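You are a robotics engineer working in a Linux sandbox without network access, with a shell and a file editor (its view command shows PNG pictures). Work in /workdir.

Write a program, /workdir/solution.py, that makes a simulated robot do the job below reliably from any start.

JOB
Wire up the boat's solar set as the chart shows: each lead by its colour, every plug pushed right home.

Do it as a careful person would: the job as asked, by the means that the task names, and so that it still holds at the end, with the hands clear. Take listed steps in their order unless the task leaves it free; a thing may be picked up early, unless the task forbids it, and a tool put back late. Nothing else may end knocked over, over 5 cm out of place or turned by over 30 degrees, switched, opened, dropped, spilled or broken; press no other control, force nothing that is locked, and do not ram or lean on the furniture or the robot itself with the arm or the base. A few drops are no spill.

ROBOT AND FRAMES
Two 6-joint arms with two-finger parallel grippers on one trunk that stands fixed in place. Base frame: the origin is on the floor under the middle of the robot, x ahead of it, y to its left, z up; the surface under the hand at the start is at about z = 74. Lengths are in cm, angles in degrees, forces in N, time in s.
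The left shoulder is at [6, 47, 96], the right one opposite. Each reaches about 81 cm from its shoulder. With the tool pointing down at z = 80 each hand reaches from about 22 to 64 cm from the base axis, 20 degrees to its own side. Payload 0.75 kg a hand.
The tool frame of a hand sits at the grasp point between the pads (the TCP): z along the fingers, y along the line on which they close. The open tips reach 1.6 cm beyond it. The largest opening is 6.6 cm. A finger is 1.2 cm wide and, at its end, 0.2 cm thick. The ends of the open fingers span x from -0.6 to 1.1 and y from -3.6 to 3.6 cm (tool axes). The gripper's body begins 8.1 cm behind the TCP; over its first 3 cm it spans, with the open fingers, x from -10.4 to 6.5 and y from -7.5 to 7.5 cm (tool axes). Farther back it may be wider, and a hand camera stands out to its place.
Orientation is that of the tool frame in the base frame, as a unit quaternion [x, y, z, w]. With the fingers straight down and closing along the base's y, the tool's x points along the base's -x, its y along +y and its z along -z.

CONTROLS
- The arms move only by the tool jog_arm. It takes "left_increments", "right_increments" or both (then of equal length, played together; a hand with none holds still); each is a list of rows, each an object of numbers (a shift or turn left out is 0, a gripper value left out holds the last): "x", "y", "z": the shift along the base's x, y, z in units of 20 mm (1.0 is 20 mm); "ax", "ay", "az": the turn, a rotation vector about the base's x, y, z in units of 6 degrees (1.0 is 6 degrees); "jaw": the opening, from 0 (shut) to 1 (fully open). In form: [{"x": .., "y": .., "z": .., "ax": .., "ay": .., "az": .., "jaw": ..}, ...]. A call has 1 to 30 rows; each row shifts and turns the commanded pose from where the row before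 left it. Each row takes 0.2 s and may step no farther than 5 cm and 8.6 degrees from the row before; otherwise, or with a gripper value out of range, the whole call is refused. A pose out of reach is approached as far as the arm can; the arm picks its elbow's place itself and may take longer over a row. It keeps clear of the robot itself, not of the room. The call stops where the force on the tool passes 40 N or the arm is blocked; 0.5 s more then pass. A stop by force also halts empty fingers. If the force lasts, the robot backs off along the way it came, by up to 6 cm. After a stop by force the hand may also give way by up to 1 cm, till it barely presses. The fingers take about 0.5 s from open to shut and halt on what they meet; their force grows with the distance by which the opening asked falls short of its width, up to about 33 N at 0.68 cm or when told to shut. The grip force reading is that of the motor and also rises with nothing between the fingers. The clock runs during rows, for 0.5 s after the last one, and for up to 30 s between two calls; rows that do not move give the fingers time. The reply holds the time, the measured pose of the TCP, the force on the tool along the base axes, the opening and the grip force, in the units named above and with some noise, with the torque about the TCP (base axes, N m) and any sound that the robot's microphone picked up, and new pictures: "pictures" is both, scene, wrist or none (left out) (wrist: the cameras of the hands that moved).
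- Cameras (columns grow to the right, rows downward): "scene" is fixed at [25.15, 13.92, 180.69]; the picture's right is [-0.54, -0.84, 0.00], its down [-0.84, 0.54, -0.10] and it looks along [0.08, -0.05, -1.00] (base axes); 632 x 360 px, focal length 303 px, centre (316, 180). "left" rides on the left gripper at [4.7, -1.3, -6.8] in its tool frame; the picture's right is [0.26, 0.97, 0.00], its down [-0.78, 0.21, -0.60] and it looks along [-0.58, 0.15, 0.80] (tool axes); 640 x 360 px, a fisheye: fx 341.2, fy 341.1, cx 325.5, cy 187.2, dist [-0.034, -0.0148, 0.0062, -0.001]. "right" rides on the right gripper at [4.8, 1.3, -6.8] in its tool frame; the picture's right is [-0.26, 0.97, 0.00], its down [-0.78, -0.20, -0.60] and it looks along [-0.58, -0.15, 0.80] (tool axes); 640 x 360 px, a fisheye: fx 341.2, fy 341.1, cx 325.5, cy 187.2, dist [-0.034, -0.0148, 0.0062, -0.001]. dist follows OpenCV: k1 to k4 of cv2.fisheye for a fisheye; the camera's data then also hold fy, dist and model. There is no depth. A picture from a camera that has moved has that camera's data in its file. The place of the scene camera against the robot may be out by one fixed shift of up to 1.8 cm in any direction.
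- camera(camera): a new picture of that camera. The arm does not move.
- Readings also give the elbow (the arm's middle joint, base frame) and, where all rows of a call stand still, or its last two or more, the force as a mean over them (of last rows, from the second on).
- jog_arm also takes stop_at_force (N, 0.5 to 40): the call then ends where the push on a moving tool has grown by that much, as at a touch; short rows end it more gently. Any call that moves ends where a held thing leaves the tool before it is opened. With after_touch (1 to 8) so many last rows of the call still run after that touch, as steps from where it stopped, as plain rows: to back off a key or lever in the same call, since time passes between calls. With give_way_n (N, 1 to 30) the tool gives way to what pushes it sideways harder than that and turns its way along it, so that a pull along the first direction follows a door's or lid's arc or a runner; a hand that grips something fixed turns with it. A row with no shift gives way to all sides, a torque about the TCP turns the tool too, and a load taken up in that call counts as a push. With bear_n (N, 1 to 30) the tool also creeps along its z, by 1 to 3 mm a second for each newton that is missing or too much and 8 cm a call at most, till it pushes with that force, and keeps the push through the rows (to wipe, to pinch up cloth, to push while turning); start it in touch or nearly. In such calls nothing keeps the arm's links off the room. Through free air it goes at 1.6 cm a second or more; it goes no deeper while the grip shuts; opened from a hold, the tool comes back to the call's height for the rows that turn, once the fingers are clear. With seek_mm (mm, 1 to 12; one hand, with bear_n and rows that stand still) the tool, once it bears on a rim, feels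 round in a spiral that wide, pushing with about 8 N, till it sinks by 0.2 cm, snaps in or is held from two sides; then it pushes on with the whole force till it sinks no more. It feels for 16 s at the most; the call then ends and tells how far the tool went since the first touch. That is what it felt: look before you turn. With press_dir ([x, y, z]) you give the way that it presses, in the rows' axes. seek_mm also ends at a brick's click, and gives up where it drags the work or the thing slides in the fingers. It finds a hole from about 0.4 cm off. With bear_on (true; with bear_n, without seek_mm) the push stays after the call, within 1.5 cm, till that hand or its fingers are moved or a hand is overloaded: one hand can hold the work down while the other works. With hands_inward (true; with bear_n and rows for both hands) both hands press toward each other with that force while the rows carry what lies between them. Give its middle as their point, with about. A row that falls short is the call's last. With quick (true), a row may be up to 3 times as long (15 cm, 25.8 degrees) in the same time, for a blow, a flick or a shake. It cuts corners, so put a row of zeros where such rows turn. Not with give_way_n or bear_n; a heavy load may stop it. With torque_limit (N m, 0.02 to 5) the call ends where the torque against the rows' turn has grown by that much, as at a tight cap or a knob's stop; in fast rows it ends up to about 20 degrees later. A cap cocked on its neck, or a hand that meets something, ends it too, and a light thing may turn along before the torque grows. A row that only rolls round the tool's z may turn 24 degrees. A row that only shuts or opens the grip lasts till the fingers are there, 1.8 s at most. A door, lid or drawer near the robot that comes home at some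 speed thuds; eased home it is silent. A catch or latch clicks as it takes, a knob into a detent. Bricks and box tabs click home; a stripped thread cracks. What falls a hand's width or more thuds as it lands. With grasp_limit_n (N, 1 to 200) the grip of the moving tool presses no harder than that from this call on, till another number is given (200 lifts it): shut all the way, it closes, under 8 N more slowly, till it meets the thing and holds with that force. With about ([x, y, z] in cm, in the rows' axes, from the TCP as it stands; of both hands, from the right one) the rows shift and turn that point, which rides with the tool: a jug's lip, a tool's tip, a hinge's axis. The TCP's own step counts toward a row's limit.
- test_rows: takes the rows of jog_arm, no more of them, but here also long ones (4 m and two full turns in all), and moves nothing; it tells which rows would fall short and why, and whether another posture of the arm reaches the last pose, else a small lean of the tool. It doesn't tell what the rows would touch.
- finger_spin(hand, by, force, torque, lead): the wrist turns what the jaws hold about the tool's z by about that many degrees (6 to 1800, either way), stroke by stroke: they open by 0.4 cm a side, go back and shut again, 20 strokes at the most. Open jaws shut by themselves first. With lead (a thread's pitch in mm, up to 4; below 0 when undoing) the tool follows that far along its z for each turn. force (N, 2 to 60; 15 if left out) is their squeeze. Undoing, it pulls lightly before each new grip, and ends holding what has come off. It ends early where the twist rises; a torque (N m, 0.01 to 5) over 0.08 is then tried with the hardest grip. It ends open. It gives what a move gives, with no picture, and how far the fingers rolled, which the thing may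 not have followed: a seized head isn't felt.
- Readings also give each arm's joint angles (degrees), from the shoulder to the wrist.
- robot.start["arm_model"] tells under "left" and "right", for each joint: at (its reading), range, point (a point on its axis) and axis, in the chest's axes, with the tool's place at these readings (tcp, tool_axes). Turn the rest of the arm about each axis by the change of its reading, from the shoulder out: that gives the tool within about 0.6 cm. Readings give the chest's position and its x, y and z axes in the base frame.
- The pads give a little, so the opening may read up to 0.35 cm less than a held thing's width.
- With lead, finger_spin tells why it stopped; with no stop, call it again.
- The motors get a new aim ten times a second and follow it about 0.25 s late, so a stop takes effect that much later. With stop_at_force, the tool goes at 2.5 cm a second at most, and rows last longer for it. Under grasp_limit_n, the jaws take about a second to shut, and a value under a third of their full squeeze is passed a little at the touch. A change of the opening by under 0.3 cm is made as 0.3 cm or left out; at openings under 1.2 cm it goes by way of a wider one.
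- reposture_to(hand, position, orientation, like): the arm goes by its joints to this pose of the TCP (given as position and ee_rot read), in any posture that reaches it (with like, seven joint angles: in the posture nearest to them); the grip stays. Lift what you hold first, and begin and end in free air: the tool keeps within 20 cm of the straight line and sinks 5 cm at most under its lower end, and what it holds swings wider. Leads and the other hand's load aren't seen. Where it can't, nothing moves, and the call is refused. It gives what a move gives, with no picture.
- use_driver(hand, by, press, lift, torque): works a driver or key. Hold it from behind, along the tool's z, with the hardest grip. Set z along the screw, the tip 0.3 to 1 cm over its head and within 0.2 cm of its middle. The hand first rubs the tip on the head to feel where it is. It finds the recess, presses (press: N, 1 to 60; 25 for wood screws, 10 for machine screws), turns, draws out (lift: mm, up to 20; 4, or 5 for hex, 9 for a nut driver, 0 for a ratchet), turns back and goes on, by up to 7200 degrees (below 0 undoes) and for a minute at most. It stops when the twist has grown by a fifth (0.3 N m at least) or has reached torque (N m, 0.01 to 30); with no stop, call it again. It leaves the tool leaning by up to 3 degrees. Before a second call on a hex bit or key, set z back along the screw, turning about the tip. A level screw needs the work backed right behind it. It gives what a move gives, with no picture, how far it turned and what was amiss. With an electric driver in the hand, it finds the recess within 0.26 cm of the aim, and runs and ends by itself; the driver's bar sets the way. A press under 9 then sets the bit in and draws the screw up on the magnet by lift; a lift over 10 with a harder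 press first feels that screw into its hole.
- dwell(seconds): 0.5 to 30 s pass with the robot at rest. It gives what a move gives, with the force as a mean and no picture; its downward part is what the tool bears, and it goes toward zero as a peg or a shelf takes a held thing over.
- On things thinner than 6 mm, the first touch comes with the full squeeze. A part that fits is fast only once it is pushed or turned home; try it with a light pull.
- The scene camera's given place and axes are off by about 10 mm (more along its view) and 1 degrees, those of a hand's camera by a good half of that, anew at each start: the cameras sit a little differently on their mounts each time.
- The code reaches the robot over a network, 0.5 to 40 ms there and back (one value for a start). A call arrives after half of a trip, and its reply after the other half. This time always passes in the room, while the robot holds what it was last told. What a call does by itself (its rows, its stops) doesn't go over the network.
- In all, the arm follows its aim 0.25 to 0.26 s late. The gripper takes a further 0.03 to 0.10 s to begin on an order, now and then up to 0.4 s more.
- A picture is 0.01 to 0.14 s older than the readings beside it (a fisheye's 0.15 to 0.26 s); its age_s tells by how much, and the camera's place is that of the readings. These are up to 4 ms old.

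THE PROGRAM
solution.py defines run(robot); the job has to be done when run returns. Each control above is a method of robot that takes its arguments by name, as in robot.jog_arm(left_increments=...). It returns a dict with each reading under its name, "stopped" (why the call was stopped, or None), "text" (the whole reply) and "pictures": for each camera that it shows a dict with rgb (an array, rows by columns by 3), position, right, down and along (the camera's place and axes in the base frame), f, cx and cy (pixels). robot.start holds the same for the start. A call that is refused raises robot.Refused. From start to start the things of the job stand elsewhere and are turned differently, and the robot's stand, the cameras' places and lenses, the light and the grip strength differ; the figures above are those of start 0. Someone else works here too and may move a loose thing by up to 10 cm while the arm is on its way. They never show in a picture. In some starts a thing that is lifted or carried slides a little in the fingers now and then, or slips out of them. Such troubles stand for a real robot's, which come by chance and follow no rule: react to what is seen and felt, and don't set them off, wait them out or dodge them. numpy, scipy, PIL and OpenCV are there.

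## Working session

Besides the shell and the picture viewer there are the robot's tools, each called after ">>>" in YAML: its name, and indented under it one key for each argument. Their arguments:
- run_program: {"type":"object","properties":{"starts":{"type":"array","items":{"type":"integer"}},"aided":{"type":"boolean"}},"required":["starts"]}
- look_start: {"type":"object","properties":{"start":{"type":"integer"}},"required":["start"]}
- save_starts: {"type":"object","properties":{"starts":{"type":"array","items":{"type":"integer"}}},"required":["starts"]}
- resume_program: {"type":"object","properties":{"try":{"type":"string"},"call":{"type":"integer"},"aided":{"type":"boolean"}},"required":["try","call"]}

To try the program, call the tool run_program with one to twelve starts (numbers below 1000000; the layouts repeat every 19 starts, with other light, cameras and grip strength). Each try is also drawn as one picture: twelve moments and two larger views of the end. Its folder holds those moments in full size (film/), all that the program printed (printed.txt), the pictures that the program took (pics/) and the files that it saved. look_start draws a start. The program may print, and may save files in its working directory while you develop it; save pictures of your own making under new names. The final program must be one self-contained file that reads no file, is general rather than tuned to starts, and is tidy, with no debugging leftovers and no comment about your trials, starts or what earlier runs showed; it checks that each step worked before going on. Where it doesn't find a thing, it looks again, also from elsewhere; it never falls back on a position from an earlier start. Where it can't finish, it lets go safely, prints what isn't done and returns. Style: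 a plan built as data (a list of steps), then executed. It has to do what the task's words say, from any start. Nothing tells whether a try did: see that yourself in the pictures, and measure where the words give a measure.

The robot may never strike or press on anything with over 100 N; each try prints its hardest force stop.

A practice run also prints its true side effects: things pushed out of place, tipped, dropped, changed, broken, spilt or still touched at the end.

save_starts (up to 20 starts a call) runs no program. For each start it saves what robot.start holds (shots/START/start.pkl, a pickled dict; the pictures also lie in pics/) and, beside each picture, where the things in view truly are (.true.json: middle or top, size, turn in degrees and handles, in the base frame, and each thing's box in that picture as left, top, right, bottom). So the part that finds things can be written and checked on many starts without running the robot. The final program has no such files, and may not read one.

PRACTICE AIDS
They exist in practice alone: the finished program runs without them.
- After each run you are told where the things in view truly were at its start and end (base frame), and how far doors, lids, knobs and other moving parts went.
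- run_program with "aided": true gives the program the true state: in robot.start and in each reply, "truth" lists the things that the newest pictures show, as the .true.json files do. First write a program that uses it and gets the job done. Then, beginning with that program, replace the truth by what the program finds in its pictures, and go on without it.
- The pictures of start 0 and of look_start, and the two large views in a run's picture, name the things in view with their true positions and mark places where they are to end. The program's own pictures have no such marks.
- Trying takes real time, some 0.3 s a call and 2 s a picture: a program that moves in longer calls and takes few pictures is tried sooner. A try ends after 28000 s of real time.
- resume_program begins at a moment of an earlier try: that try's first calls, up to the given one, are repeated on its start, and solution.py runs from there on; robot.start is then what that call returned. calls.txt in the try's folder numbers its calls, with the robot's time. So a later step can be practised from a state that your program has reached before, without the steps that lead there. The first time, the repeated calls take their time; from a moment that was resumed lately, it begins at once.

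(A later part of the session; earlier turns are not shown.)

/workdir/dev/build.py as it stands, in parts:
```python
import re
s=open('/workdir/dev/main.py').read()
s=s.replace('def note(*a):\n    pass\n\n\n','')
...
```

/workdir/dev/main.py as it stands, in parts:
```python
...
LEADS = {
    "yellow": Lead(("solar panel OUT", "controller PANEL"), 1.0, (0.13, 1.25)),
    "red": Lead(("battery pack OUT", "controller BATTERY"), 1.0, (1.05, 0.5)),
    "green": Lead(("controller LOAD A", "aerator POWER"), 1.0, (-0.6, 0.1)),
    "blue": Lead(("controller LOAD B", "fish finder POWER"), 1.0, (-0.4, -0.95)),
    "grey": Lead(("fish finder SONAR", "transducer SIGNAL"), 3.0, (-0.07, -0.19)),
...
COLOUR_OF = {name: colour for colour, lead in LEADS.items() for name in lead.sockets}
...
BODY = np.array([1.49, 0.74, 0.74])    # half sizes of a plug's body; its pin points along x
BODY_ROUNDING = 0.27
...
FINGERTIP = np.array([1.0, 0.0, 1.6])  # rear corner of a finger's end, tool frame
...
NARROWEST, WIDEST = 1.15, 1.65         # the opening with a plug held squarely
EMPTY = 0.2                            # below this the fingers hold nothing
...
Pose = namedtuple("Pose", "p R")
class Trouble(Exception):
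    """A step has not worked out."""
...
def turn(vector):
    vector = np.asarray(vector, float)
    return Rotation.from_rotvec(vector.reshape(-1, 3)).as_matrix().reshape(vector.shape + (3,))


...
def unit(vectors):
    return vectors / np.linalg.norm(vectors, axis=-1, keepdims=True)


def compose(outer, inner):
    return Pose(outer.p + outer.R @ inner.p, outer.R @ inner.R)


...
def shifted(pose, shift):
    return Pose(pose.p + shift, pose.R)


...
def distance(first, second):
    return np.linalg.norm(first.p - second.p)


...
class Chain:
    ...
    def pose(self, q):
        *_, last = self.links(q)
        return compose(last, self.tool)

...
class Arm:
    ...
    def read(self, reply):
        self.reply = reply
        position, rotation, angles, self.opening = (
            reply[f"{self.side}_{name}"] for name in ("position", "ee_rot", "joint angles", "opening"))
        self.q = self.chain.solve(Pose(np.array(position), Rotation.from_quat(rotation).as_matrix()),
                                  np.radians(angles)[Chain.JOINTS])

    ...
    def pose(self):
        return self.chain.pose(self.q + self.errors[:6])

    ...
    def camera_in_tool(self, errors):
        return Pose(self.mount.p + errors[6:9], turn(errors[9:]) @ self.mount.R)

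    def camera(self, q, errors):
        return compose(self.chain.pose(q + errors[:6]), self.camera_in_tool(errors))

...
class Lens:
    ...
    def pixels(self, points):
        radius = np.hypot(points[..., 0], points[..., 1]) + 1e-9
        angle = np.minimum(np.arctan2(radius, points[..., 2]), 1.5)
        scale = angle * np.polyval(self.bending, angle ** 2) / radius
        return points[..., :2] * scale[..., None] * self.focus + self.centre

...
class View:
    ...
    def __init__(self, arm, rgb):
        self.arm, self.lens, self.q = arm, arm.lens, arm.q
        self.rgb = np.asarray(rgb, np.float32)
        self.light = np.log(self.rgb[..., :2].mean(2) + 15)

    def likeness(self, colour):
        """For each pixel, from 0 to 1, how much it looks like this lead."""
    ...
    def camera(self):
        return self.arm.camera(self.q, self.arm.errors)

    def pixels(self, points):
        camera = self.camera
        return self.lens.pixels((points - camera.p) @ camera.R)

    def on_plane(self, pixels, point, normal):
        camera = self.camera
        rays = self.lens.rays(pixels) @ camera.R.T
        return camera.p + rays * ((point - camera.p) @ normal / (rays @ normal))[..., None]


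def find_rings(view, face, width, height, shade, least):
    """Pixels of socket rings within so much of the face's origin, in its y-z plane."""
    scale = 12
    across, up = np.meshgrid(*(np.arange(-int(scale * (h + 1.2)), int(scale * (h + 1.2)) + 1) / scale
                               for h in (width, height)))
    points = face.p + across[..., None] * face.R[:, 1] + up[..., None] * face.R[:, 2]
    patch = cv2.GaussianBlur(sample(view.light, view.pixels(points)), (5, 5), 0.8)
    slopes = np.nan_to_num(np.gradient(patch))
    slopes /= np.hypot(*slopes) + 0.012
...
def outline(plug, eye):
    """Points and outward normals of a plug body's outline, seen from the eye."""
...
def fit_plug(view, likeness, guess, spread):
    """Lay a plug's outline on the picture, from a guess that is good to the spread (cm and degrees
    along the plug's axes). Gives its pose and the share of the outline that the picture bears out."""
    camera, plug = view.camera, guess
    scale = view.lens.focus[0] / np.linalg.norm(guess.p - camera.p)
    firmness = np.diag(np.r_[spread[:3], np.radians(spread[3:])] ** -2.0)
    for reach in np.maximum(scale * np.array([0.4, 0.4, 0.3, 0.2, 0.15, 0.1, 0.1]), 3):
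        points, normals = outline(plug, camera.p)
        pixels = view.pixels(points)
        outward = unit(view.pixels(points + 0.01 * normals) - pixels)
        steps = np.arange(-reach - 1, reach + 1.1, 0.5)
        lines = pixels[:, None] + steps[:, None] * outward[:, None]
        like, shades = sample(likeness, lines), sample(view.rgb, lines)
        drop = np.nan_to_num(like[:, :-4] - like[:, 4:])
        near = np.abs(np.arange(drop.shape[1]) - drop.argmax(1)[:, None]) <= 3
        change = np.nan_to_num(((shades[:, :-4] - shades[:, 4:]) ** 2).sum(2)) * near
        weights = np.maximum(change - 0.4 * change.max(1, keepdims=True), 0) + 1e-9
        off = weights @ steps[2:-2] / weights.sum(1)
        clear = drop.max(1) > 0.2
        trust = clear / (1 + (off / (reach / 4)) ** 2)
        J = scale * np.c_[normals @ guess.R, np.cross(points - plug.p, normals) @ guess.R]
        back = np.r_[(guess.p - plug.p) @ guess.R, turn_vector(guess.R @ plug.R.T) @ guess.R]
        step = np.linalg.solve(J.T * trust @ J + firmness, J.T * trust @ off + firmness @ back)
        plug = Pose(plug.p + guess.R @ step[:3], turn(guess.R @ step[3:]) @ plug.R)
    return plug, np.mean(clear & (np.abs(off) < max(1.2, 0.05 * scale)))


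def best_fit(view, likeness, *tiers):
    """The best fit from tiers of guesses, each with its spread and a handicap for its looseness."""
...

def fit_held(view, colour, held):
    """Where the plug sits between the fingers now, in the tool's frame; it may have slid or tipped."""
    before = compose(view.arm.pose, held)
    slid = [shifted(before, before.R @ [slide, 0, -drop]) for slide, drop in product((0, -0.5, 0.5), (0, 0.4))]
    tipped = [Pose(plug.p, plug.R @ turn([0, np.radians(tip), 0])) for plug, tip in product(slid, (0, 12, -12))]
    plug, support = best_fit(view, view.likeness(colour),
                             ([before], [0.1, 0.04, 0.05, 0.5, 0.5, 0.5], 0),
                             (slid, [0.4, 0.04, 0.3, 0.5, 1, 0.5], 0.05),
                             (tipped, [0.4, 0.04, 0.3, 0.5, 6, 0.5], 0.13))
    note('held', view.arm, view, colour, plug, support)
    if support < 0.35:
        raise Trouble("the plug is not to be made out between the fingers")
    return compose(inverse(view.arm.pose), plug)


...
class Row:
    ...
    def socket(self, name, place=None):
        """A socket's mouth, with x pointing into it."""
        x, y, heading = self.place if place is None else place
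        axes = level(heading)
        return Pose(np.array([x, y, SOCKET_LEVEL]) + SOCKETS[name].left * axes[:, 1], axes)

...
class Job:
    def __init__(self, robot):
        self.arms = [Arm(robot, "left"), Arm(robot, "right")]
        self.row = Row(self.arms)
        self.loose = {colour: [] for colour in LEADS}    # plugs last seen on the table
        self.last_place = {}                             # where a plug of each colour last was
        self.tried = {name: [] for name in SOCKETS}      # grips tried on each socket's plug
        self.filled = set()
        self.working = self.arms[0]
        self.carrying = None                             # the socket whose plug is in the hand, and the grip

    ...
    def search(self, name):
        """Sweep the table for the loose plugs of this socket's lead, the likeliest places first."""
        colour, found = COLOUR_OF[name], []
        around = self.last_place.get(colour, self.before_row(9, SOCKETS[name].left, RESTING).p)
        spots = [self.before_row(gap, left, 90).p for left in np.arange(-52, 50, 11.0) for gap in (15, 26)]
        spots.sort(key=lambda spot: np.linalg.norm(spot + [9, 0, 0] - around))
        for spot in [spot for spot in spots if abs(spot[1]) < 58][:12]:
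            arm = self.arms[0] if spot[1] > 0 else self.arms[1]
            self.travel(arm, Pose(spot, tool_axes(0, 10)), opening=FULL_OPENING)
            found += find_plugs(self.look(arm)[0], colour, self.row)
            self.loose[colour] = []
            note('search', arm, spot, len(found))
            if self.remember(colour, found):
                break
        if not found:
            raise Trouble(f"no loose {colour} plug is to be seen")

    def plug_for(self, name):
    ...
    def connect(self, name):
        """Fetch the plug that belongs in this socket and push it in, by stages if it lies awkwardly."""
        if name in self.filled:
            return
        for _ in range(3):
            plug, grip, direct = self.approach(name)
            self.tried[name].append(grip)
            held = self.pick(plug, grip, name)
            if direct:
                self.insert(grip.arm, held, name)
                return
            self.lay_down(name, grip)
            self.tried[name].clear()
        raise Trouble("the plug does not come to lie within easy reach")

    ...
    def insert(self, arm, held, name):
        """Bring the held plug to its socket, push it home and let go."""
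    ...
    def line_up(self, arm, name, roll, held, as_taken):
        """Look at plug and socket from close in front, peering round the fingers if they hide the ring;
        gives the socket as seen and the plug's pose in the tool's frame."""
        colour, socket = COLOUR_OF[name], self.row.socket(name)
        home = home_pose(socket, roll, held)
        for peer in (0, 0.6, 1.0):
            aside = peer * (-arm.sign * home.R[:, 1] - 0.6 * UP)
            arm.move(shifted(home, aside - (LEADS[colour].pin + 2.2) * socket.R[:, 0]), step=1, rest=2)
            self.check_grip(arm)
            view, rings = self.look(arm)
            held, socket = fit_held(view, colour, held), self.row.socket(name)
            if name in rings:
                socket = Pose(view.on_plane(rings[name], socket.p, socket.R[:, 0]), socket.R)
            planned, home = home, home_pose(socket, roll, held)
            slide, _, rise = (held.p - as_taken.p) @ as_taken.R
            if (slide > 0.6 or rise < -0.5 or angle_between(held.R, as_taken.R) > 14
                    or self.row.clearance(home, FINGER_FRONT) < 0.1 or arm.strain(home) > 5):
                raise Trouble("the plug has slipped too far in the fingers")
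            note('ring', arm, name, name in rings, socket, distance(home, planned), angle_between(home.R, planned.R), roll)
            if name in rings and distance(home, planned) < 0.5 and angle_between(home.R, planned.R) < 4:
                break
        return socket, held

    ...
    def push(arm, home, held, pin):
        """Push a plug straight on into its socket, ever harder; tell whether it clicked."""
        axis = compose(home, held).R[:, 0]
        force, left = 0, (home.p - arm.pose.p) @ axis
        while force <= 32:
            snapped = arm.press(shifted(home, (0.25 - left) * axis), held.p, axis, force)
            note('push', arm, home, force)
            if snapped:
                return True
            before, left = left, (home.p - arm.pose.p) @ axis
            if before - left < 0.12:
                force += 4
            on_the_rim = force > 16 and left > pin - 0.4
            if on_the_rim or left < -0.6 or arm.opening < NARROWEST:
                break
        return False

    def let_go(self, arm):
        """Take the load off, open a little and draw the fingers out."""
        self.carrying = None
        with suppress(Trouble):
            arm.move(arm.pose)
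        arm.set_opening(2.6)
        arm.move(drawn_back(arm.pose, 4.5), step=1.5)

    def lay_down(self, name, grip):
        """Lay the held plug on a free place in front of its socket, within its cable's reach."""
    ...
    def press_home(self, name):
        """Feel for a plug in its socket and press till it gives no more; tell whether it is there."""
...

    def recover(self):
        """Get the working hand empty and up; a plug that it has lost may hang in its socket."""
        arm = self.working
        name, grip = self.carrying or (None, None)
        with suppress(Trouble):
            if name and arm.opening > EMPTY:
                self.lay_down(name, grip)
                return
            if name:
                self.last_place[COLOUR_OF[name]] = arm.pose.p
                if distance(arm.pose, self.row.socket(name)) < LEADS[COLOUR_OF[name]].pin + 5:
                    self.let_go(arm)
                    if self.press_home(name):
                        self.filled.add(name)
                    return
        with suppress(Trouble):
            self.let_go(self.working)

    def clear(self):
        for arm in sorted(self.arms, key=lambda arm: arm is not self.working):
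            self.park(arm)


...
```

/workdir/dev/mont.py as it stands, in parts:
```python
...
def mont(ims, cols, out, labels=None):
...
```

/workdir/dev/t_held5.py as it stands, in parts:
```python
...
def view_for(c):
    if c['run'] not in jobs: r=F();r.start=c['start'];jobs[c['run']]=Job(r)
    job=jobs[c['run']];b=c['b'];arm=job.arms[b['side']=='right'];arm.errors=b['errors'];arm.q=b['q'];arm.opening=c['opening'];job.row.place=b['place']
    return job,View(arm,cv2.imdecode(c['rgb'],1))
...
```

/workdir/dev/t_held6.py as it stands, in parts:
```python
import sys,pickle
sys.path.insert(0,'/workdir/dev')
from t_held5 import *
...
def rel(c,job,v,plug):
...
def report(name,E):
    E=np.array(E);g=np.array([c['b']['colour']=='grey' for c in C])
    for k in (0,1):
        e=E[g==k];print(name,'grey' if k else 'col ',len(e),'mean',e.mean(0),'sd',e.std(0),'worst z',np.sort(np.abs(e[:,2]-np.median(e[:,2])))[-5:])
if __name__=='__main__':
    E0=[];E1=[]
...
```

View /workdir/v/m.png

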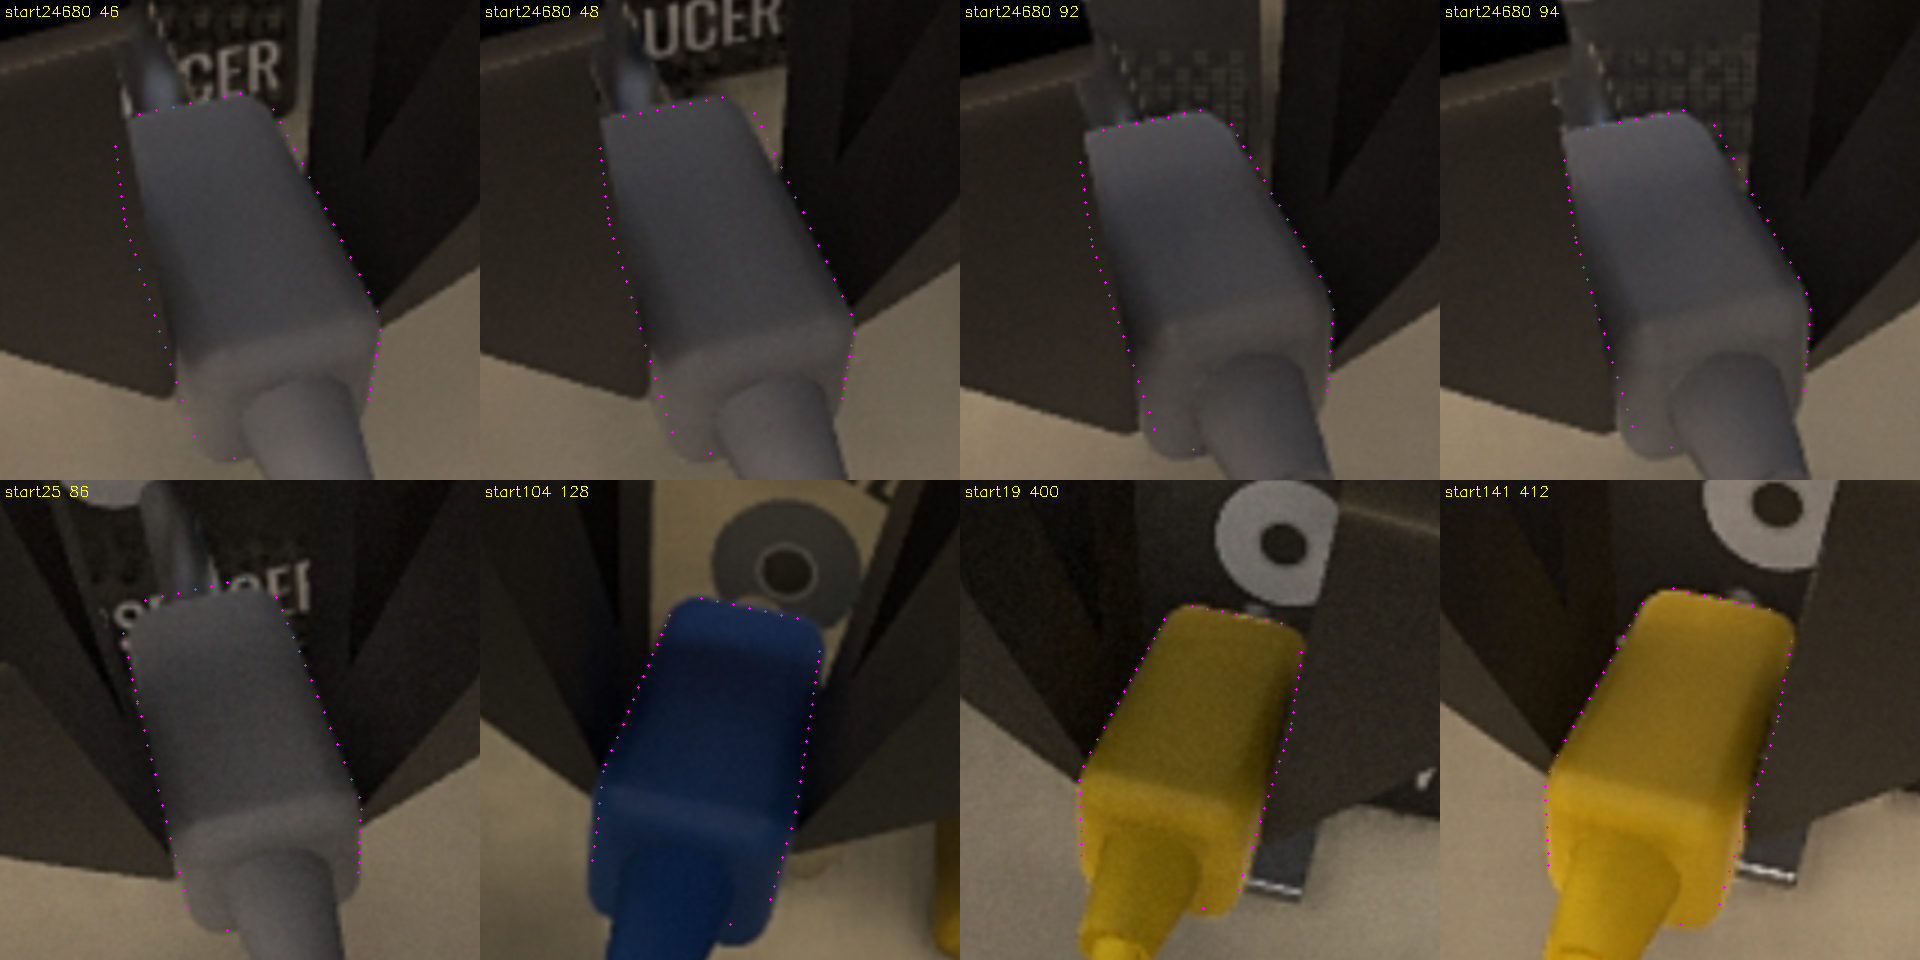

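```bash
cd /workdir && cat > dev/t_held7.py <<'E'
import sys,pickle
sys.path.insert(0,'/workdir/dev')
from t_held6 import *
OPT=dict(arcs=16,mask=True,margin=0.1,slope=0.0,tailr=0.45,sleeve=False)
STATE={}
def outline2(plug,eye_w):
    eye=(eye_w-plug.p)@plug.R;core=BODY-BODY_ROUNDING;points,normals=[],[]
    for along,sides in ((0,[1,2]),(1,[0,2]),(2,[0,1])):
        for signs in ((-1,-1),(-1,1),(1,-1),(1,1)):
            if np.sum(signs*eye[sides]>BODY[sides])==1:
                edge=np.zeros((7 if along else 14,3));edge[:,along]=np.linspace(-core[along],core[along],len(edge));edge[:,sides]=signs*core[sides]
                normal=unit(np.cross(np.eye(3)[along],edge-eye));normal*=np.sign(normal[:,sides]@signs)[:,None]
                points.append(edge+BODY_ROUNDING*normal);normals.append(normal)
    if OPT['arcs']:
        for signs in product((-1,1),repeat=3):
            ray=unit(signs*core-eye);u=unit(np.cross(ray,[0,1,0]));a=np.linspace(0,2*np.pi,OPT['arcs'],endpoint=False)[:,None]
            n=np.cos(a)*u+np.sin(a)*np.cross(ray,u);n=n[(n*signs>0).all(1)]
            points.append(signs*core+BODY_ROUNDING*n);normals.append(n)
    points,normals=np.vstack(points),np.vstack(normals)
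    tail=np.outer(np.linspace(-BODY[0],-4,12),[1,0,0])
    clear=np.linalg.norm(np.cross(unit(points-eye)[:,None],tail-eye),axis=2).min(1)>OPT['tailr']
    P,N=plug.p+points[clear]@plug.R.T,normals[clear]@plug.R.T
    if OPT['mask']:
        tool=STATE['tool'];e=(eye_w-tool.p)@tool.R;p=(P-tool.p)@tool.R
        k=OPT['slope'];nrm=np.array([1,0,k])
        share=((FINGERTIP-e)@nrm)/((p-e)@nrm);hit=e+share[:,None]*(p-e)
        hidden=(share<1.02)&(hit[:,2]<FINGERTIP[2]+OPT['margin'])&(hit[:,1]*np.sign(e[1])>STATE['opening']/2-OPT['margin'])
        P,N=P[~hidden],N[~hidden]
    return P,N
main.outline=outline2
def fit(c,v,hand=(0.05,0.13),sp=None):
    STATE['tool']=v.arm.pose;STATE['opening']=c['opening']
    before=compose(v.arm.pose,Pose(*c['held']))
    slid=[shifted(before,before.R@[s,0,-d]) for s,d in product((0,-.5,.5),(0,.4))]
    tipped=[Pose(p.p,p.R@turn([0,np.radians(t),0])) for p,t in product(slid,(0,12,-12))]
    return best_fit(v,v.likeness(c['b']['colour']),([before],[0.1,0.04,0.05,0.5,0.5,0.5],0),(slid,[0.4,0.04,0.3,0.5,1,0.5],hand[0]),(tipped,[0.4,0.04,0.3,0.5,6,0.5],hand[1]))
def trial(name,**kw):
    OPT.update(kw);E=[];S=[];P=[]
    for c in C:
        job,v=view_for(c);p,s=fit(c,v);E.append(rel(c,job,v,p));S.append(s);P.append(p)
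    report(name,E);print('    support',np.percentile(S,[0,1,5,50]),'n>0.25:',[(c['run'][4:],c['b']['n'],e.round(2).tolist()) for c,e in zip(C,E) if np.hypot(*e[1:])>0.25],flush=True)
    return E,P
if __name__=='__main__':
    trial('anchor',arcs=0,mask=False)
    trial('mask',arcs=0,mask=True)
    trial('arcs',arcs=16,mask=False)
    trial('both',arcs=16,mask=True)
E
time python3 dev/t_held7.py
```

```text
anchor col  238 mean [ 0.1   0.02 -0.09] sd [0.09 0.06 0.07] worst z [0.19 0.22 0.24 0.29 0.31]
anchor grey 63 mean [ 0.05  0.01 -0.05] sd [0.08 0.08 0.08] worst z [0.15 0.16 0.19 0.19 0.25]
    support [0.46 0.52 0.62 0.86] n>0.25: [('start19', 400, [0.14, 0.13, -0.26]), ('start25', 88, [-0.01, 0.19, 0.2]), ('start28', 196, [0.26, -0.14, -0.23]), ('start28', 231, [0.27, 0.25, -0.1]), ('start28', 233, [0.13, 0.14, -0.21]), ('start102', 168, [0.22, -0.02, -0.26]), ('start103', 305, [0.35, 0.16, -0.21]), ('start104', 128, [0.42, -0.0, -0.33]), ('start141', 412, [0.18, 0.1, -0.26]), ('start7320', 243, [0.45, 0.21, -0.27])]
mask col  238 mean [ 0.08  0.01 -0.08] sd [0.07 0.05 0.06] worst z [0.14 0.14 0.15 0.18 0.25]
mask grey 63 mean [ 0.03  0.03 -0.03] sd [0.07 0.07 0.12] worst z [0.2  0.2  0.21 0.46 0.53]
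    support [0.59 0.7  0.81 0.97] n>0.25: [('start25', 86, [-0.06, 0.23, 0.14]), ('start101', 88, [0.07, 0.09, 0.42]), ('start104', 130, [0.41, -0.03, -0.33]), ('start108', 339, [0.24, 0.0, 0.5])]
arcs col  238 mean [ 0.08  0.02 -0.09] sd [0.07 0.06 0.06] worst z [0.15 0.15 0.16 0.17 0.2 ]
arcs grey 63 mean [ 0.04  0.01 -0.04] sd [0.06 0.08 0.1 ] worst z [0.16 0.18 0.2  0.22 0.46]
    support [0.52 0.57 0.65 0.86] n>0.25: [('start19', 400, [0.09, 0.12, -0.23]), ('start28', 231, [0.21, 0.22, -0.19]), ('start28', 233, [0.09, 0.14, -0.21]), ('start108', 341, [0.19, -0.03, 0.41]), ('start7320', 243, [0.33, 0.18, -0.22])]
both col  238 mean [ 0.07  0.01 -0.08] sd [0.07 0.05 0.06] worst z [0.14 0.14 0.15 0.16 0.19]
both grey 63 mean [ 0.03  0.03 -0.04] sd [0.06 0.06 0.08] worst z [0.14 0.17 0.18 0.19 0.23]
    support [0.7  0.74 0.84 0.98] n>0.25: [('start25', 86, [-0.12, 0.23, 0.19])]
real	1m37.340s
user	1m34.130s
sys	0m3.351s
```

```bash
cd /workdir && cat > dev/t_held8.py <<'E'
import sys,pickle
sys.path.insert(0,'/workdir/dev')
from t_held7 import *
want=[('7320',243),('24680',48),('24680',94),('104',128),('25',86),('108',339),('19',400),('101',88)]
ims=[];lab=[]
for r,n in want:
    c=[c for c in C if c['run'].endswith('start'+r) and c['b']['n']==n][0]
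    job,v=view_for(c);p,s=fit(c,v);cc=v.pixels(p.p).astype(int);x0=int(np.clip(cc[0]-80,0,480));y0=int(np.clip(cc[1]-70,0,200))
    im=cv2.resize(np.uint8(v.rgb[...,::-1]),None,fx=3,fy=3,interpolation=cv2.INTER_CUBIC)
    for q in v.pixels(outline2(p,v.camera.p)[0]): cv2.circle(im,tuple(((q+.5)*3-.5).round().astype(int).tolist()),1,(255,0,255),-1)
    ims.append(np.ascontiguousarray(im[y0*3:y0*3+480,x0*3:x0*3+480][::-1,::-1]));lab.append('%s %d %.2f'%(r,n,s))
mont(ims,4,'/workdir/v/m.png',lab)
E
python3 dev/t_held8.py
cat > dev/t_held9.py <<'E'
import sys,pickle
sys.path.insert(0,'/workdir/dev')
from t_held7 import *
rng=np.random.default_rng(0)
def perturbed(mode):
    out=[]
    for c in C:
        h=Pose(*c['held'])
        if mode=='slide': a=rng.uniform(0,2*np.pi);d=rng.uniform(.15,.6);h=shifted(h,h.R@[d*np.cos(a),0,.6*d*np.sin(a)])
        if mode=='tip': h=Pose(h.p+h.R@[rng.normal(0,.15),0,rng.normal(0,.1)],h.R@turn([0,np.radians(rng.choice([-1,1])*rng.uniform(3,12)),0]))
        out.append(dict(c,held=tuple(h)))
    return out
if __name__=='__main__':
  for mode in ('none','slide','tip'):
    D=perturbed(mode);T=[]
    for c in D:
        job,v=view_for(c);STATE['tool']=v.arm.pose;STATE['opening']=c['opening'];like=v.likeness(c['b']['colour'])
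        before=compose(v.arm.pose,Pose(*c['held']))
        slid=[shifted(before,before.R@[s,0,-d]) for s,d in product((0,-.5,.5),(0,.4))]
        tipped=[Pose(p.p,p.R@turn([0,np.radians(t),0])) for p,t in product(slid,(0,12,-12))]
        row=[]
        for gs,sp in (([before],[0.1,0.04,0.05,0.5,0.5,0.5]),(slid,[0.4,0.04,0.3,0.5,1,0.5]),(tipped,[0.4,0.04,0.3,0.5,6,0.5])):
            p,s=max((fit_plug(v,like,g,sp) for g in gs),key=lambda x:x[1]);row.append(np.r_[rel(c,job,v,p),s])
        T.append(row)
    T=np.array(T);np.save(f'/workdir/v/tiers_{mode}.npy',T);g=np.array([c['b']['colour']=='grey' for c in C])
    for hand in ((.05,.13),(.03,.08),(.03,.05),(.015,.04),(0.05,0.08)):
        k=(T[:,:,3]-[0,*hand]).argmax(1);e=T[np.arange(len(T)),k];m=np.hypot(e[:,1],e[:,2]+.06)
        print(mode,hand,np.bincount(k,minlength=3),'col >.25 %d >.35 %d'%((m[~g]>.25).sum(),(m[~g]>.35).sum()),'grey >.25 %d >.35 %d'%((m[g]>.25).sum(),(m[g]>.35).sum()),'rms %.3f %.3f'%(np.sqrt((m[~g]**2).mean()),np.sqrt((m[g]**2).mean())),flush=True)
E
time python3 dev/t_held9.py
```

```text
none (0.05, 0.13) [286  12   3] col >.25 0 >.35 0 grey >.25 1 >.35 0 rms 0.077 0.109
none (0.03, 0.08) [276  16   9] col >.25 0 >.35 0 grey >.25 3 >.35 0 rms 0.077 0.121
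none (0.03, 0.05) [270  13  18] col >.25 0 >.35 0 grey >.25 6 >.35 0 rms 0.077 0.139
none (0.015, 0.04) [231  51  19] col >.25 0 >.35 0 grey >.25 7 >.35 1 rms 0.075 0.145
none (0.05, 0.08) [282  10   9] col >.25 0 >.35 0 grey >.25 3 >.35 0 rms 0.077 0.121
slide (0.05, 0.13) [247  51   3] col >.25 0 >.35 0 grey >.25 3 >.35 0 rms 0.092 0.124
slide (0.03, 0.08) [235  58   8] col >.25 0 >.35 0 grey >.25 4 >.35 0 rms 0.091 0.132
slide (0.03, 0.05) [227  47  27] col >.25 0 >.35 0 grey >.25 6 >.35 0 rms 0.091 0.150
slide (0.015, 0.04) [164 113  24] col >.25 0 >.35 0 grey >.25 6 >.35 0 rms 0.086 0.148
slide (0.05, 0.08) [247  44  10] col >.25 0 >.35 0 grey >.25 4 >.35 0 rms 0.091 0.130
tip (0.05, 0.13) [ 76 115 110] col >.25 4 >.35 0 grey >.25 30 >.35 15 rms 0.103 0.315
tip (0.03, 0.08) [ 59 101 141] col >.25 2 >.35 0 grey >.25 25 >.35 10 rms 0.095 0.276
tip (0.03, 0.05) [ 56  62 183] col >.25 2 >.35 0 grey >.25 22 >.35 8 rms 0.090 0.246
tip (0.015, 0.04) [ 41  94 166] col >.25 2 >.35 0 grey >.25 20 >.35 8 rms 0.089 0.251
tip (0.05, 0.08) [ 70  73 158] col >.25 3 >.35 0 grey >.25 22 >.35 9 rms 0.094 0.263
real	3m13.399s
user	3m12.300s
sys	0m1.236s
```

View /workdir/v/m.png

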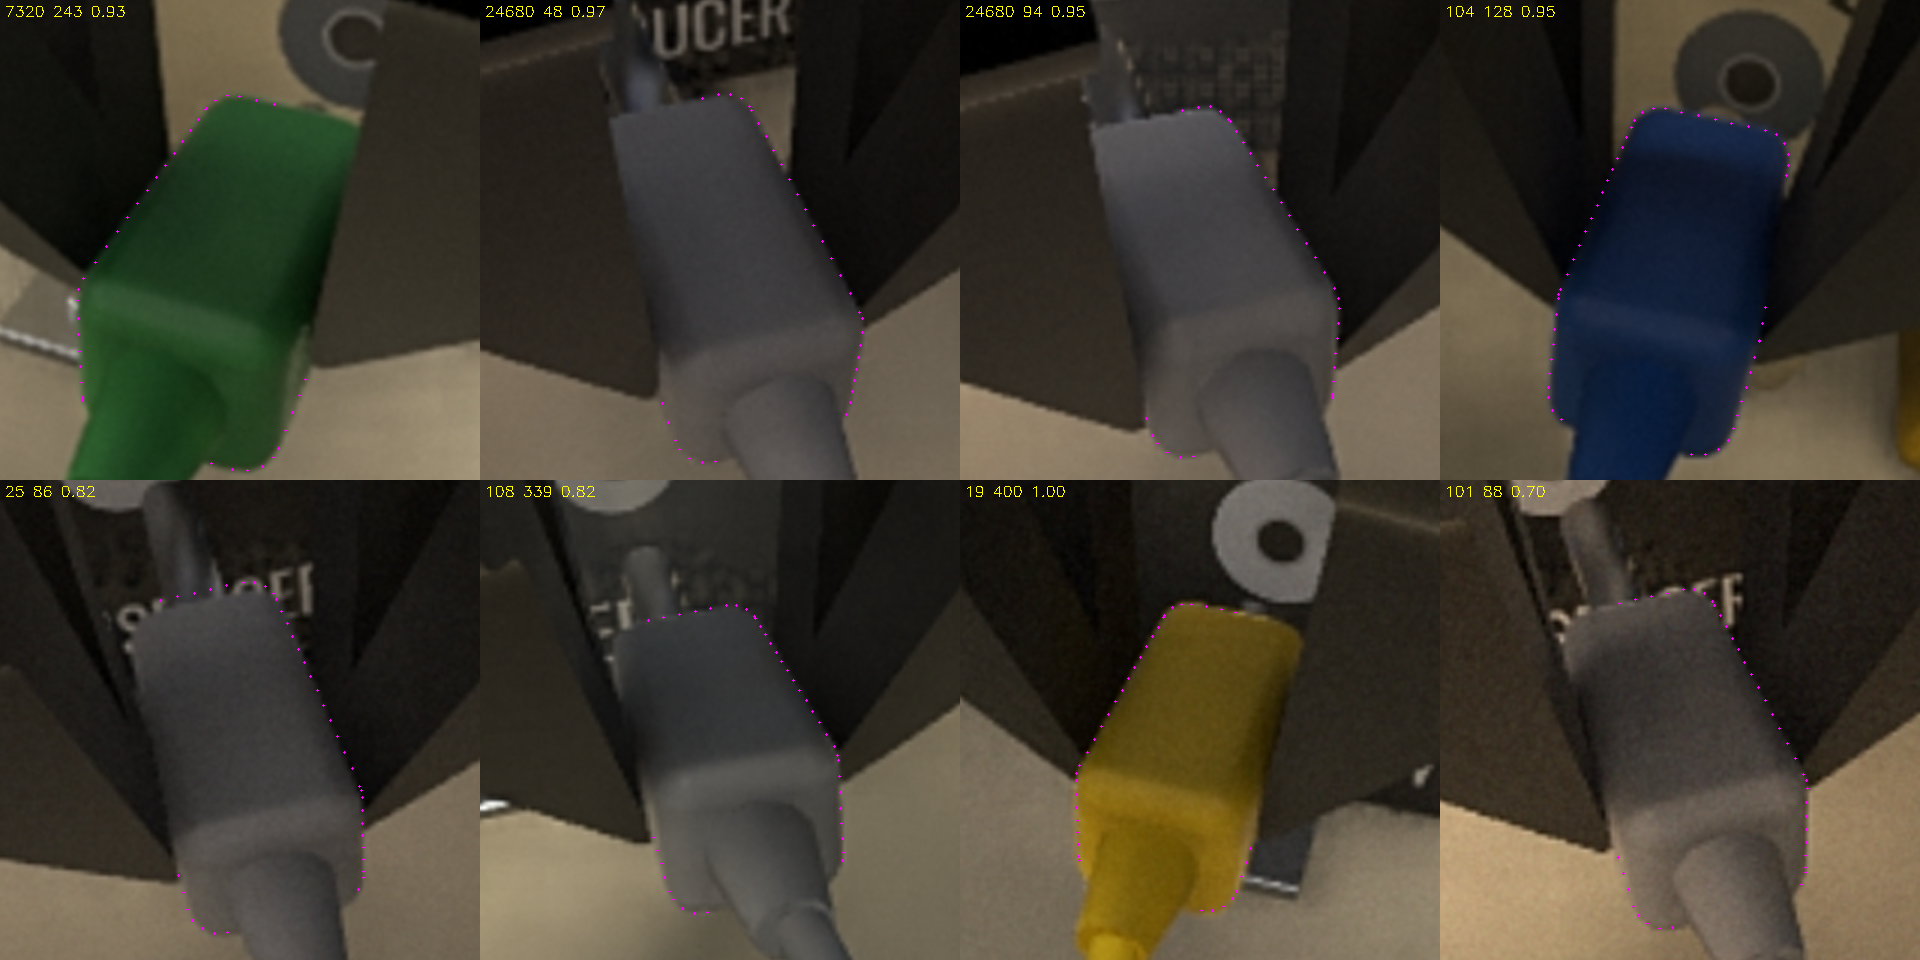

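```bash
cd /workdir && python3 - <<'E'
p='dev/main.py'
s=open(p).read()
def rep(a,b):
    global s
    assert s.count(a)==1,a
    s=s.replace(a,b)
rep("""        self.arm, self.lens, self.q = arm, arm.lens, arm.q
""","""        self.arm, self.lens, self.q, self.opening = arm, arm.lens, arm.q, arm.opening
""")
rep("""        return camera.p + rays * ((point - camera.p) @ normal / (rays @ normal))[..., None]
""","""        return camera.p + rays * ((point - camera.p) @ normal / (rays @ normal))[..., None]

    def behind_finger(self, points):
        \"\"\"Which of these points are covered by the finger on the camera's side while it holds a plug.\"\"\"
        camera, eye = self.camera, self.arm.camera_in_tool(self.arm.errors)
        rays = (points - camera.p) @ camera.R @ eye.R.T
        share = (FINGERTIP[0] - eye.p[0]) / rays[:, 0]
        _, y, z = (eye.p + share[:, None] * rays).T
        return ((self.opening < WIDEST) & (share < 1.02) & (z < FINGERTIP[2] + 0.1)
                & (y * np.sign(eye.p[1]) > self.opening / 2 - 0.1))
""")
rep("""                normals.append(normal)
    points, normals = np.vstack(points), np.vstack(normals)
""","""                normals.append(normal)
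    angles = np.linspace(0, 2 * np.pi, 16, endpoint=False)[:, None]
    for signs in product((-1, 1), repeat=3):    # the rounded corners
        ray = unit(signs * core - eye)
        across = unit(np.cross(ray, [0, 1, 0]))
        normal = np.cos(angles) * across + np.sin(angles) * np.cross(ray, across)
        normals.append(normal[(normal * signs > 0).all(1)])
        points.append(signs * core + BODY_ROUNDING * normals[-1])
    points, normals = np.vstack(points), np.vstack(normals)
""")
rep("""        points, normals = outline(plug, camera.p)
        pixels""","""        points, normals = outline(plug, camera.p)
        shown = ~view.behind_finger(points)
        points, normals = points[shown], normals[shown]
        pixels""")
rep('''def fit_held(view, colour, held):
    """Where the plug sits between the fingers now, in the tool's frame; it may have slid or tipped."""
    before = compose(view.arm.pose, held)
''','''def fit_held(view, colour, as_taken):
    """Where the plug sits between the fingers now, in the tool's frame; it may have slid or tipped."""
    before = compose(view.arm.pose, as_taken)
''')
rep("""    if support < 0.35:
        raise Trouble("the plug is not to be made out""","""    if support < 0.45:
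        raise Trouble("the plug is not to be made out""")
rep("fit_held(view, colour, held), self","fit_held(view, colour, as_taken), self")
# pushing
rep("""        while force <= 32:
""","""        while force <= 24:
""")
rep("""            if on_the_rim or left < -0.6 or arm.opening < NARROWEST:
""","""            if on_the_rim or left < -0.6 or arm.opening < NARROWEST or arm.reply["stopped"]:
""")
rep("""        self.filled = set()
""","""        self.filled = set()                              # sockets whose plug is home
        self.unsure = set()                              # sockets in which a plug may hang part way
""")
rep("""        if not found:
            raise Trouble(f"no loose""","""        if not found:
            self.unsure.add(name)
            raise Trouble(f"no loose""")
rep("""        if name in self.filled:
            return
        for _ in range(3):""","""        if name in self.unsure and self.press_home(name):
            self.filled.add(name)
        self.unsure.discard(name)
        if name in self.filled:
            return
        for _ in range(3):""")
a=s.index("    def recover(self):");b=s.index("    def clear(self):")
s=s[:a]+'''    def recover(self):
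        """Get the working hand empty and up; a plug that is lost or stuck at its socket may hang in it."""
        arm = self.working
        if self.carrying and arm.opening > EMPTY:
            with suppress(Trouble):
                self.lay_down(*self.carrying)
                return
        if self.carrying:
            name, _ = self.carrying
            self.last_place[COLOUR_OF[name]] = arm.pose.p
            if distance(arm.pose, self.row.socket(name)) < LEADS[COLOUR_OF[name]].pin + 5:
                self.unsure.add(name)
        with suppress(Trouble):
            self.let_go(arm)

'''+s[b:]
open(p,'w').write(s)
E
cat dev/t_det2.py | head -50; cat dev/t_lie.py | head -30; cat dev/inject.py
```

```text
import sys,glob,os
sys.path.insert(0,'/workdir/dev')
from t_det import *
from multiprocessing import Pool
def one(run):
    tp=0;fp=[];rev=[];odd=[]
    for n,job,v,T in looks(run):
        if n>330 and 'start27' in run or n>28 and n%3: continue
        for c in LEADS:
            tr=[t for t in T if t['name']==c+' plug' and t['centre'][2]<77]
            hit=lambda p:[t for t in tr if np.linalg.norm((p.p+p.R[:,0]*(LEADS[c].pin-1)/2-t['centre'])[:2])<2.3]
            for p,s in find_plugs(v,c,job.row):
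                if hit(p):
                    tp+=1
                    if abs((heading_of(p)-hit(p)[0]['yaw']-90+180)%360-180)>30: rev.append((n,c,round(heading_of(p)),hit(p)[0]['yaw']+90))
                    if abs(p.p[2]-RESTING)>0.3 and hit(p)[0]['centre'][2]<74.9: odd.append((n,c,round(p.p[2]-RESTING,1).item(),round(float(s),2)))
                else: fp.append((n,c,p.p.round(1).tolist(),round(float(s),2)))
    return run[4:],tp,'fp',fp,'rev',rev,'odd',odd
if __name__=='__main__':
    runs=sorted(os.path.basename(r) for a in sys.argv[1:] for r in glob.glob('/workdir/runs/'+a+'*'))
    for r in Pool(2).map(one,runs): print(*r)
import sys,glob,os
sys.path.insert(0,'/workdir/dev')
from show import *
import main
from multiprocessing import Pool
np.set_printoptions(suppress=True,precision=2,linewidth=200)
def one(run):
    L,job=load(run);out=[];n=0;seen=set()
    for e in L['ev']:
        if e['tag'] not in('hover','miss','near'): continue
        v=view_of(L,job,e);T=[t for t in L['calls'][e['n']-1][2].get('truth',[]) if t['name']==e['colour']+' plug']
        key=(e['tag'],e['colour'],tuple(np.round(e['plug'][0]/2)))
        if key in seen or not T: continue
        seen.add(key)
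        F_=find_plugs(v,e['colour'],job.row) if e['tag']!='near' else [fit_lying(v,v.likeness(e['colour']),Pose(*e['plug']),0.3)]
        for p,s in F_:
            n+=1;c=p.p+p.R[:,0]*(LEADS[e['colour']].pin-1)/2;t=min(T,key=lambda t:np.linalg.norm(c-t['centre']));err=c-t['centre']
            if abs(p.p[2]-RESTING)>0.15 or abs(p.R[2,1])>0.1 or np.linalg.norm(err)>2 or t['centre'][2]>74.95:
                out.append('%s %d %s %s sup %.2f err %s truez %.1f tilt %.0f/%.0f roll %.0f dist %.0f'%(run[4:],e['n'],e['tag'],e['colour'],s,err,t['centre'][2],np.degrees(np.arcsin(p.R[2,0])),t['tilt']-90,np.degrees(np.arcsin(p.R[2,1])),np.linalg.norm(p.p-v.camera.p)))
    return n,out
if __name__=='__main__':
    runs=sorted(os.path.basename(r) for a in sys.argv[1:] for r in glob.glob('/workdir/runs/'+a+'*'))
    R=Pool(4).map(one,runs);print(sum(r[0] for r in R))
    for r in R:
        for l in r[1]: print(l)
"""Dev only: lets the held plug fall at chosen moments, to practise the recovery."""
import main,numpy as np
def drop(arm,raise_=True):
    arm.set_opening(2.6);arm.send([arm.aim]*3);arm.set_opening(0)
    main.print('INJECTED DROP at',arm.pose.p.round(1))
    if raise_: raise main.Trouble('the held thing left the tool (injected)')
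def arm_drops(job,plan):
    """plan: name -> list of moments: 'lift','mid','front','mouth','push'"""
    J=type(job);travel,line_up,push=job.travel,job.line_up,job.push
    def due(m):
        if job.carrying and plan.get(job.carrying[0],[None])[:1]==[m]: plan[job.carrying[0]].pop(0);return True
    def t(arm,goal,**how):
        if due('lift'): drop(arm)
        if due('mid'):
            p=(arm.pose.p+goal.p)/2;p[2]=83.5;arm.move(main.shifted(arm.pose,(83.5-arm.pose.p[2])*main.UP),main.Pose(p,goal.R));drop(arm)
        travel(arm,goal,**how)
    def l(arm,*a):
        r=line_up(arm,*a)
        if due('front'): drop(arm)
        return r
    def p(arm,home,held,pin):
        if due('mouth'): drop(arm)
        if due('push'):
            axis=main.compose(home,held).R[:,0]
            for f in (0,4,6):
                left=(home.p-arm.pose.p)@axis;arm.press(main.shifted(home,(0.25-left)*axis),held.p,axis,f)
            arm.move(arm.pose);drop(arm,False)
        return push(arm,home,held,pin)
    job.travel,job.line_up,job.push=t,l,p
def scripted(seed,choices=('lift','mid','front','mouth','push'),count=1):
    def script(job):
        rng=np.random.default_rng(seed);plan={n:[str(rng.choice(choices)) for _ in range(count)] for n in main.SOCKETS}
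        main.print(plan);arm_drops(job,plan)
        if main.execute(job,[('survey',)]): main.execute(job,[s for s in main.make_plan(job) if s[0]=='connect'])
        main.execute(job,[('secure',n) for n in main.SOCKETS if n not in job.filled]+[('clear',)])
    return script
```

```bash
cd /workdir && grep -E ' (24|28|32) SNAP' runs/0{17,20,21,25}_*/notes.txt | cut -c1-150; echo; cp dev/main.py /tmp/main_new.py; (time python3 dev/t_det2.py 021_start141 025_start2 025_start5 020_start10[1-5] 017_start27 019_start28) 2>&1 | cut -c1-330; mkdir -p /tmp/olddev && cp dev/*.py /tmp/olddev/ && cp dev/old/main_024.py /tmp/olddev/main.py && sed -i "s#/workdir/dev#/tmp/olddev#" /tmp/olddev/*.py && echo OLD && python3 /tmp/olddev/t_det2.py 021_start141 025_start2 025_start5 020_start10[1-5] 017_start27 019_start28 | cut -c1-330
```

```text
runs/017_start19/notes.txt:  276 push [ 0.13  0.04 -0.13] [ 0.3 -0.6 -0. ] f [-23.5, 1.1, -2.8] op 1.38 24 SNAP
runs/025_start24680/notes.txt:  72 push [ 0.39 -0.13 -0.07] [-0.6 -0.3 -0.3] f [-31.2, -1.0, -6.0] op 1.39 32 SNAP
runs/025_start24680/notes.txt:  119 push [ 0.26 -0.2  -0.22] [ 0.1  0.2 -0.3] f [-23.8, -1.8, -8.2] op 1.39 28 SNAP
runs/025_start51234/notes.txt:  73 push [ 0.28 -0.19 -0.16] [-0.8  0.1 -0. ] f [-38.6, -5.0, -2.0] op 1.39 32 SNAP

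start27 67 fp [] rev [(8, 'yellow', 35, 4.0)] odd [(8, 'yellow', 0.3, 0.62)]
start28 75 fp [] rev [] odd [(20, 'green', 1.2, 0.64)]
start101 56 fp [] rev [(4, 'green', 61, 12.0)] odd [(4, 'green', 1.0, 0.65)]
start102 58 fp [] rev [(303, 'yellow', -95, -32.0)] odd []
start103 61 fp [] rev [] odd [(4, 'red', 0.6, 0.59)]
start104 50 fp [] rev [(18, 'green', -57, -7.0)] odd []
start105 67 fp [] rev [] odd []
start141 56 fp [(20, 'grey', [22.2, -39.5, 74.7], 0.77)] rev [] odd []
start24680 58 fp [] rev [(162, 'blue', 117, 34.0)] odd []
start51234 59 fp [] rev [] odd []

real	1m20.782s
user	2m18.139s
sys	0m5.147s
OLD
start27 67 fp [] rev [] odd []
start28 75 fp [] rev [] odd []
start101 56 fp [] rev [(4, 'green', 55, 12.0)] odd [(4, 'green', 1.0, 0.65)]
start102 57 fp [(14, 'yellow', [50.0, 42.0, 76.4], 0.64)] rev [(303, 'yellow', -95, -32.0)] odd []
start103 60 fp [] rev [] odd []
start104 51 fp [] rev [(18, 'green', -54, -7.0)] odd []
start105 67 fp [] rev [] odd []
start141 57 fp [(20, 'grey', [22.2, -39.6, 74.7], 0.82), (294, 'yellow', [44.9, 36.1, 75.3], 0.53)] rev [] odd []
start24680 58 fp [] rev [(162, 'blue', 117, 34.0)] odd []
start51234 59 fp [(28, 'grey', [53.8, -24.5, 74.7], 0.52)] rev [] odd []
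```

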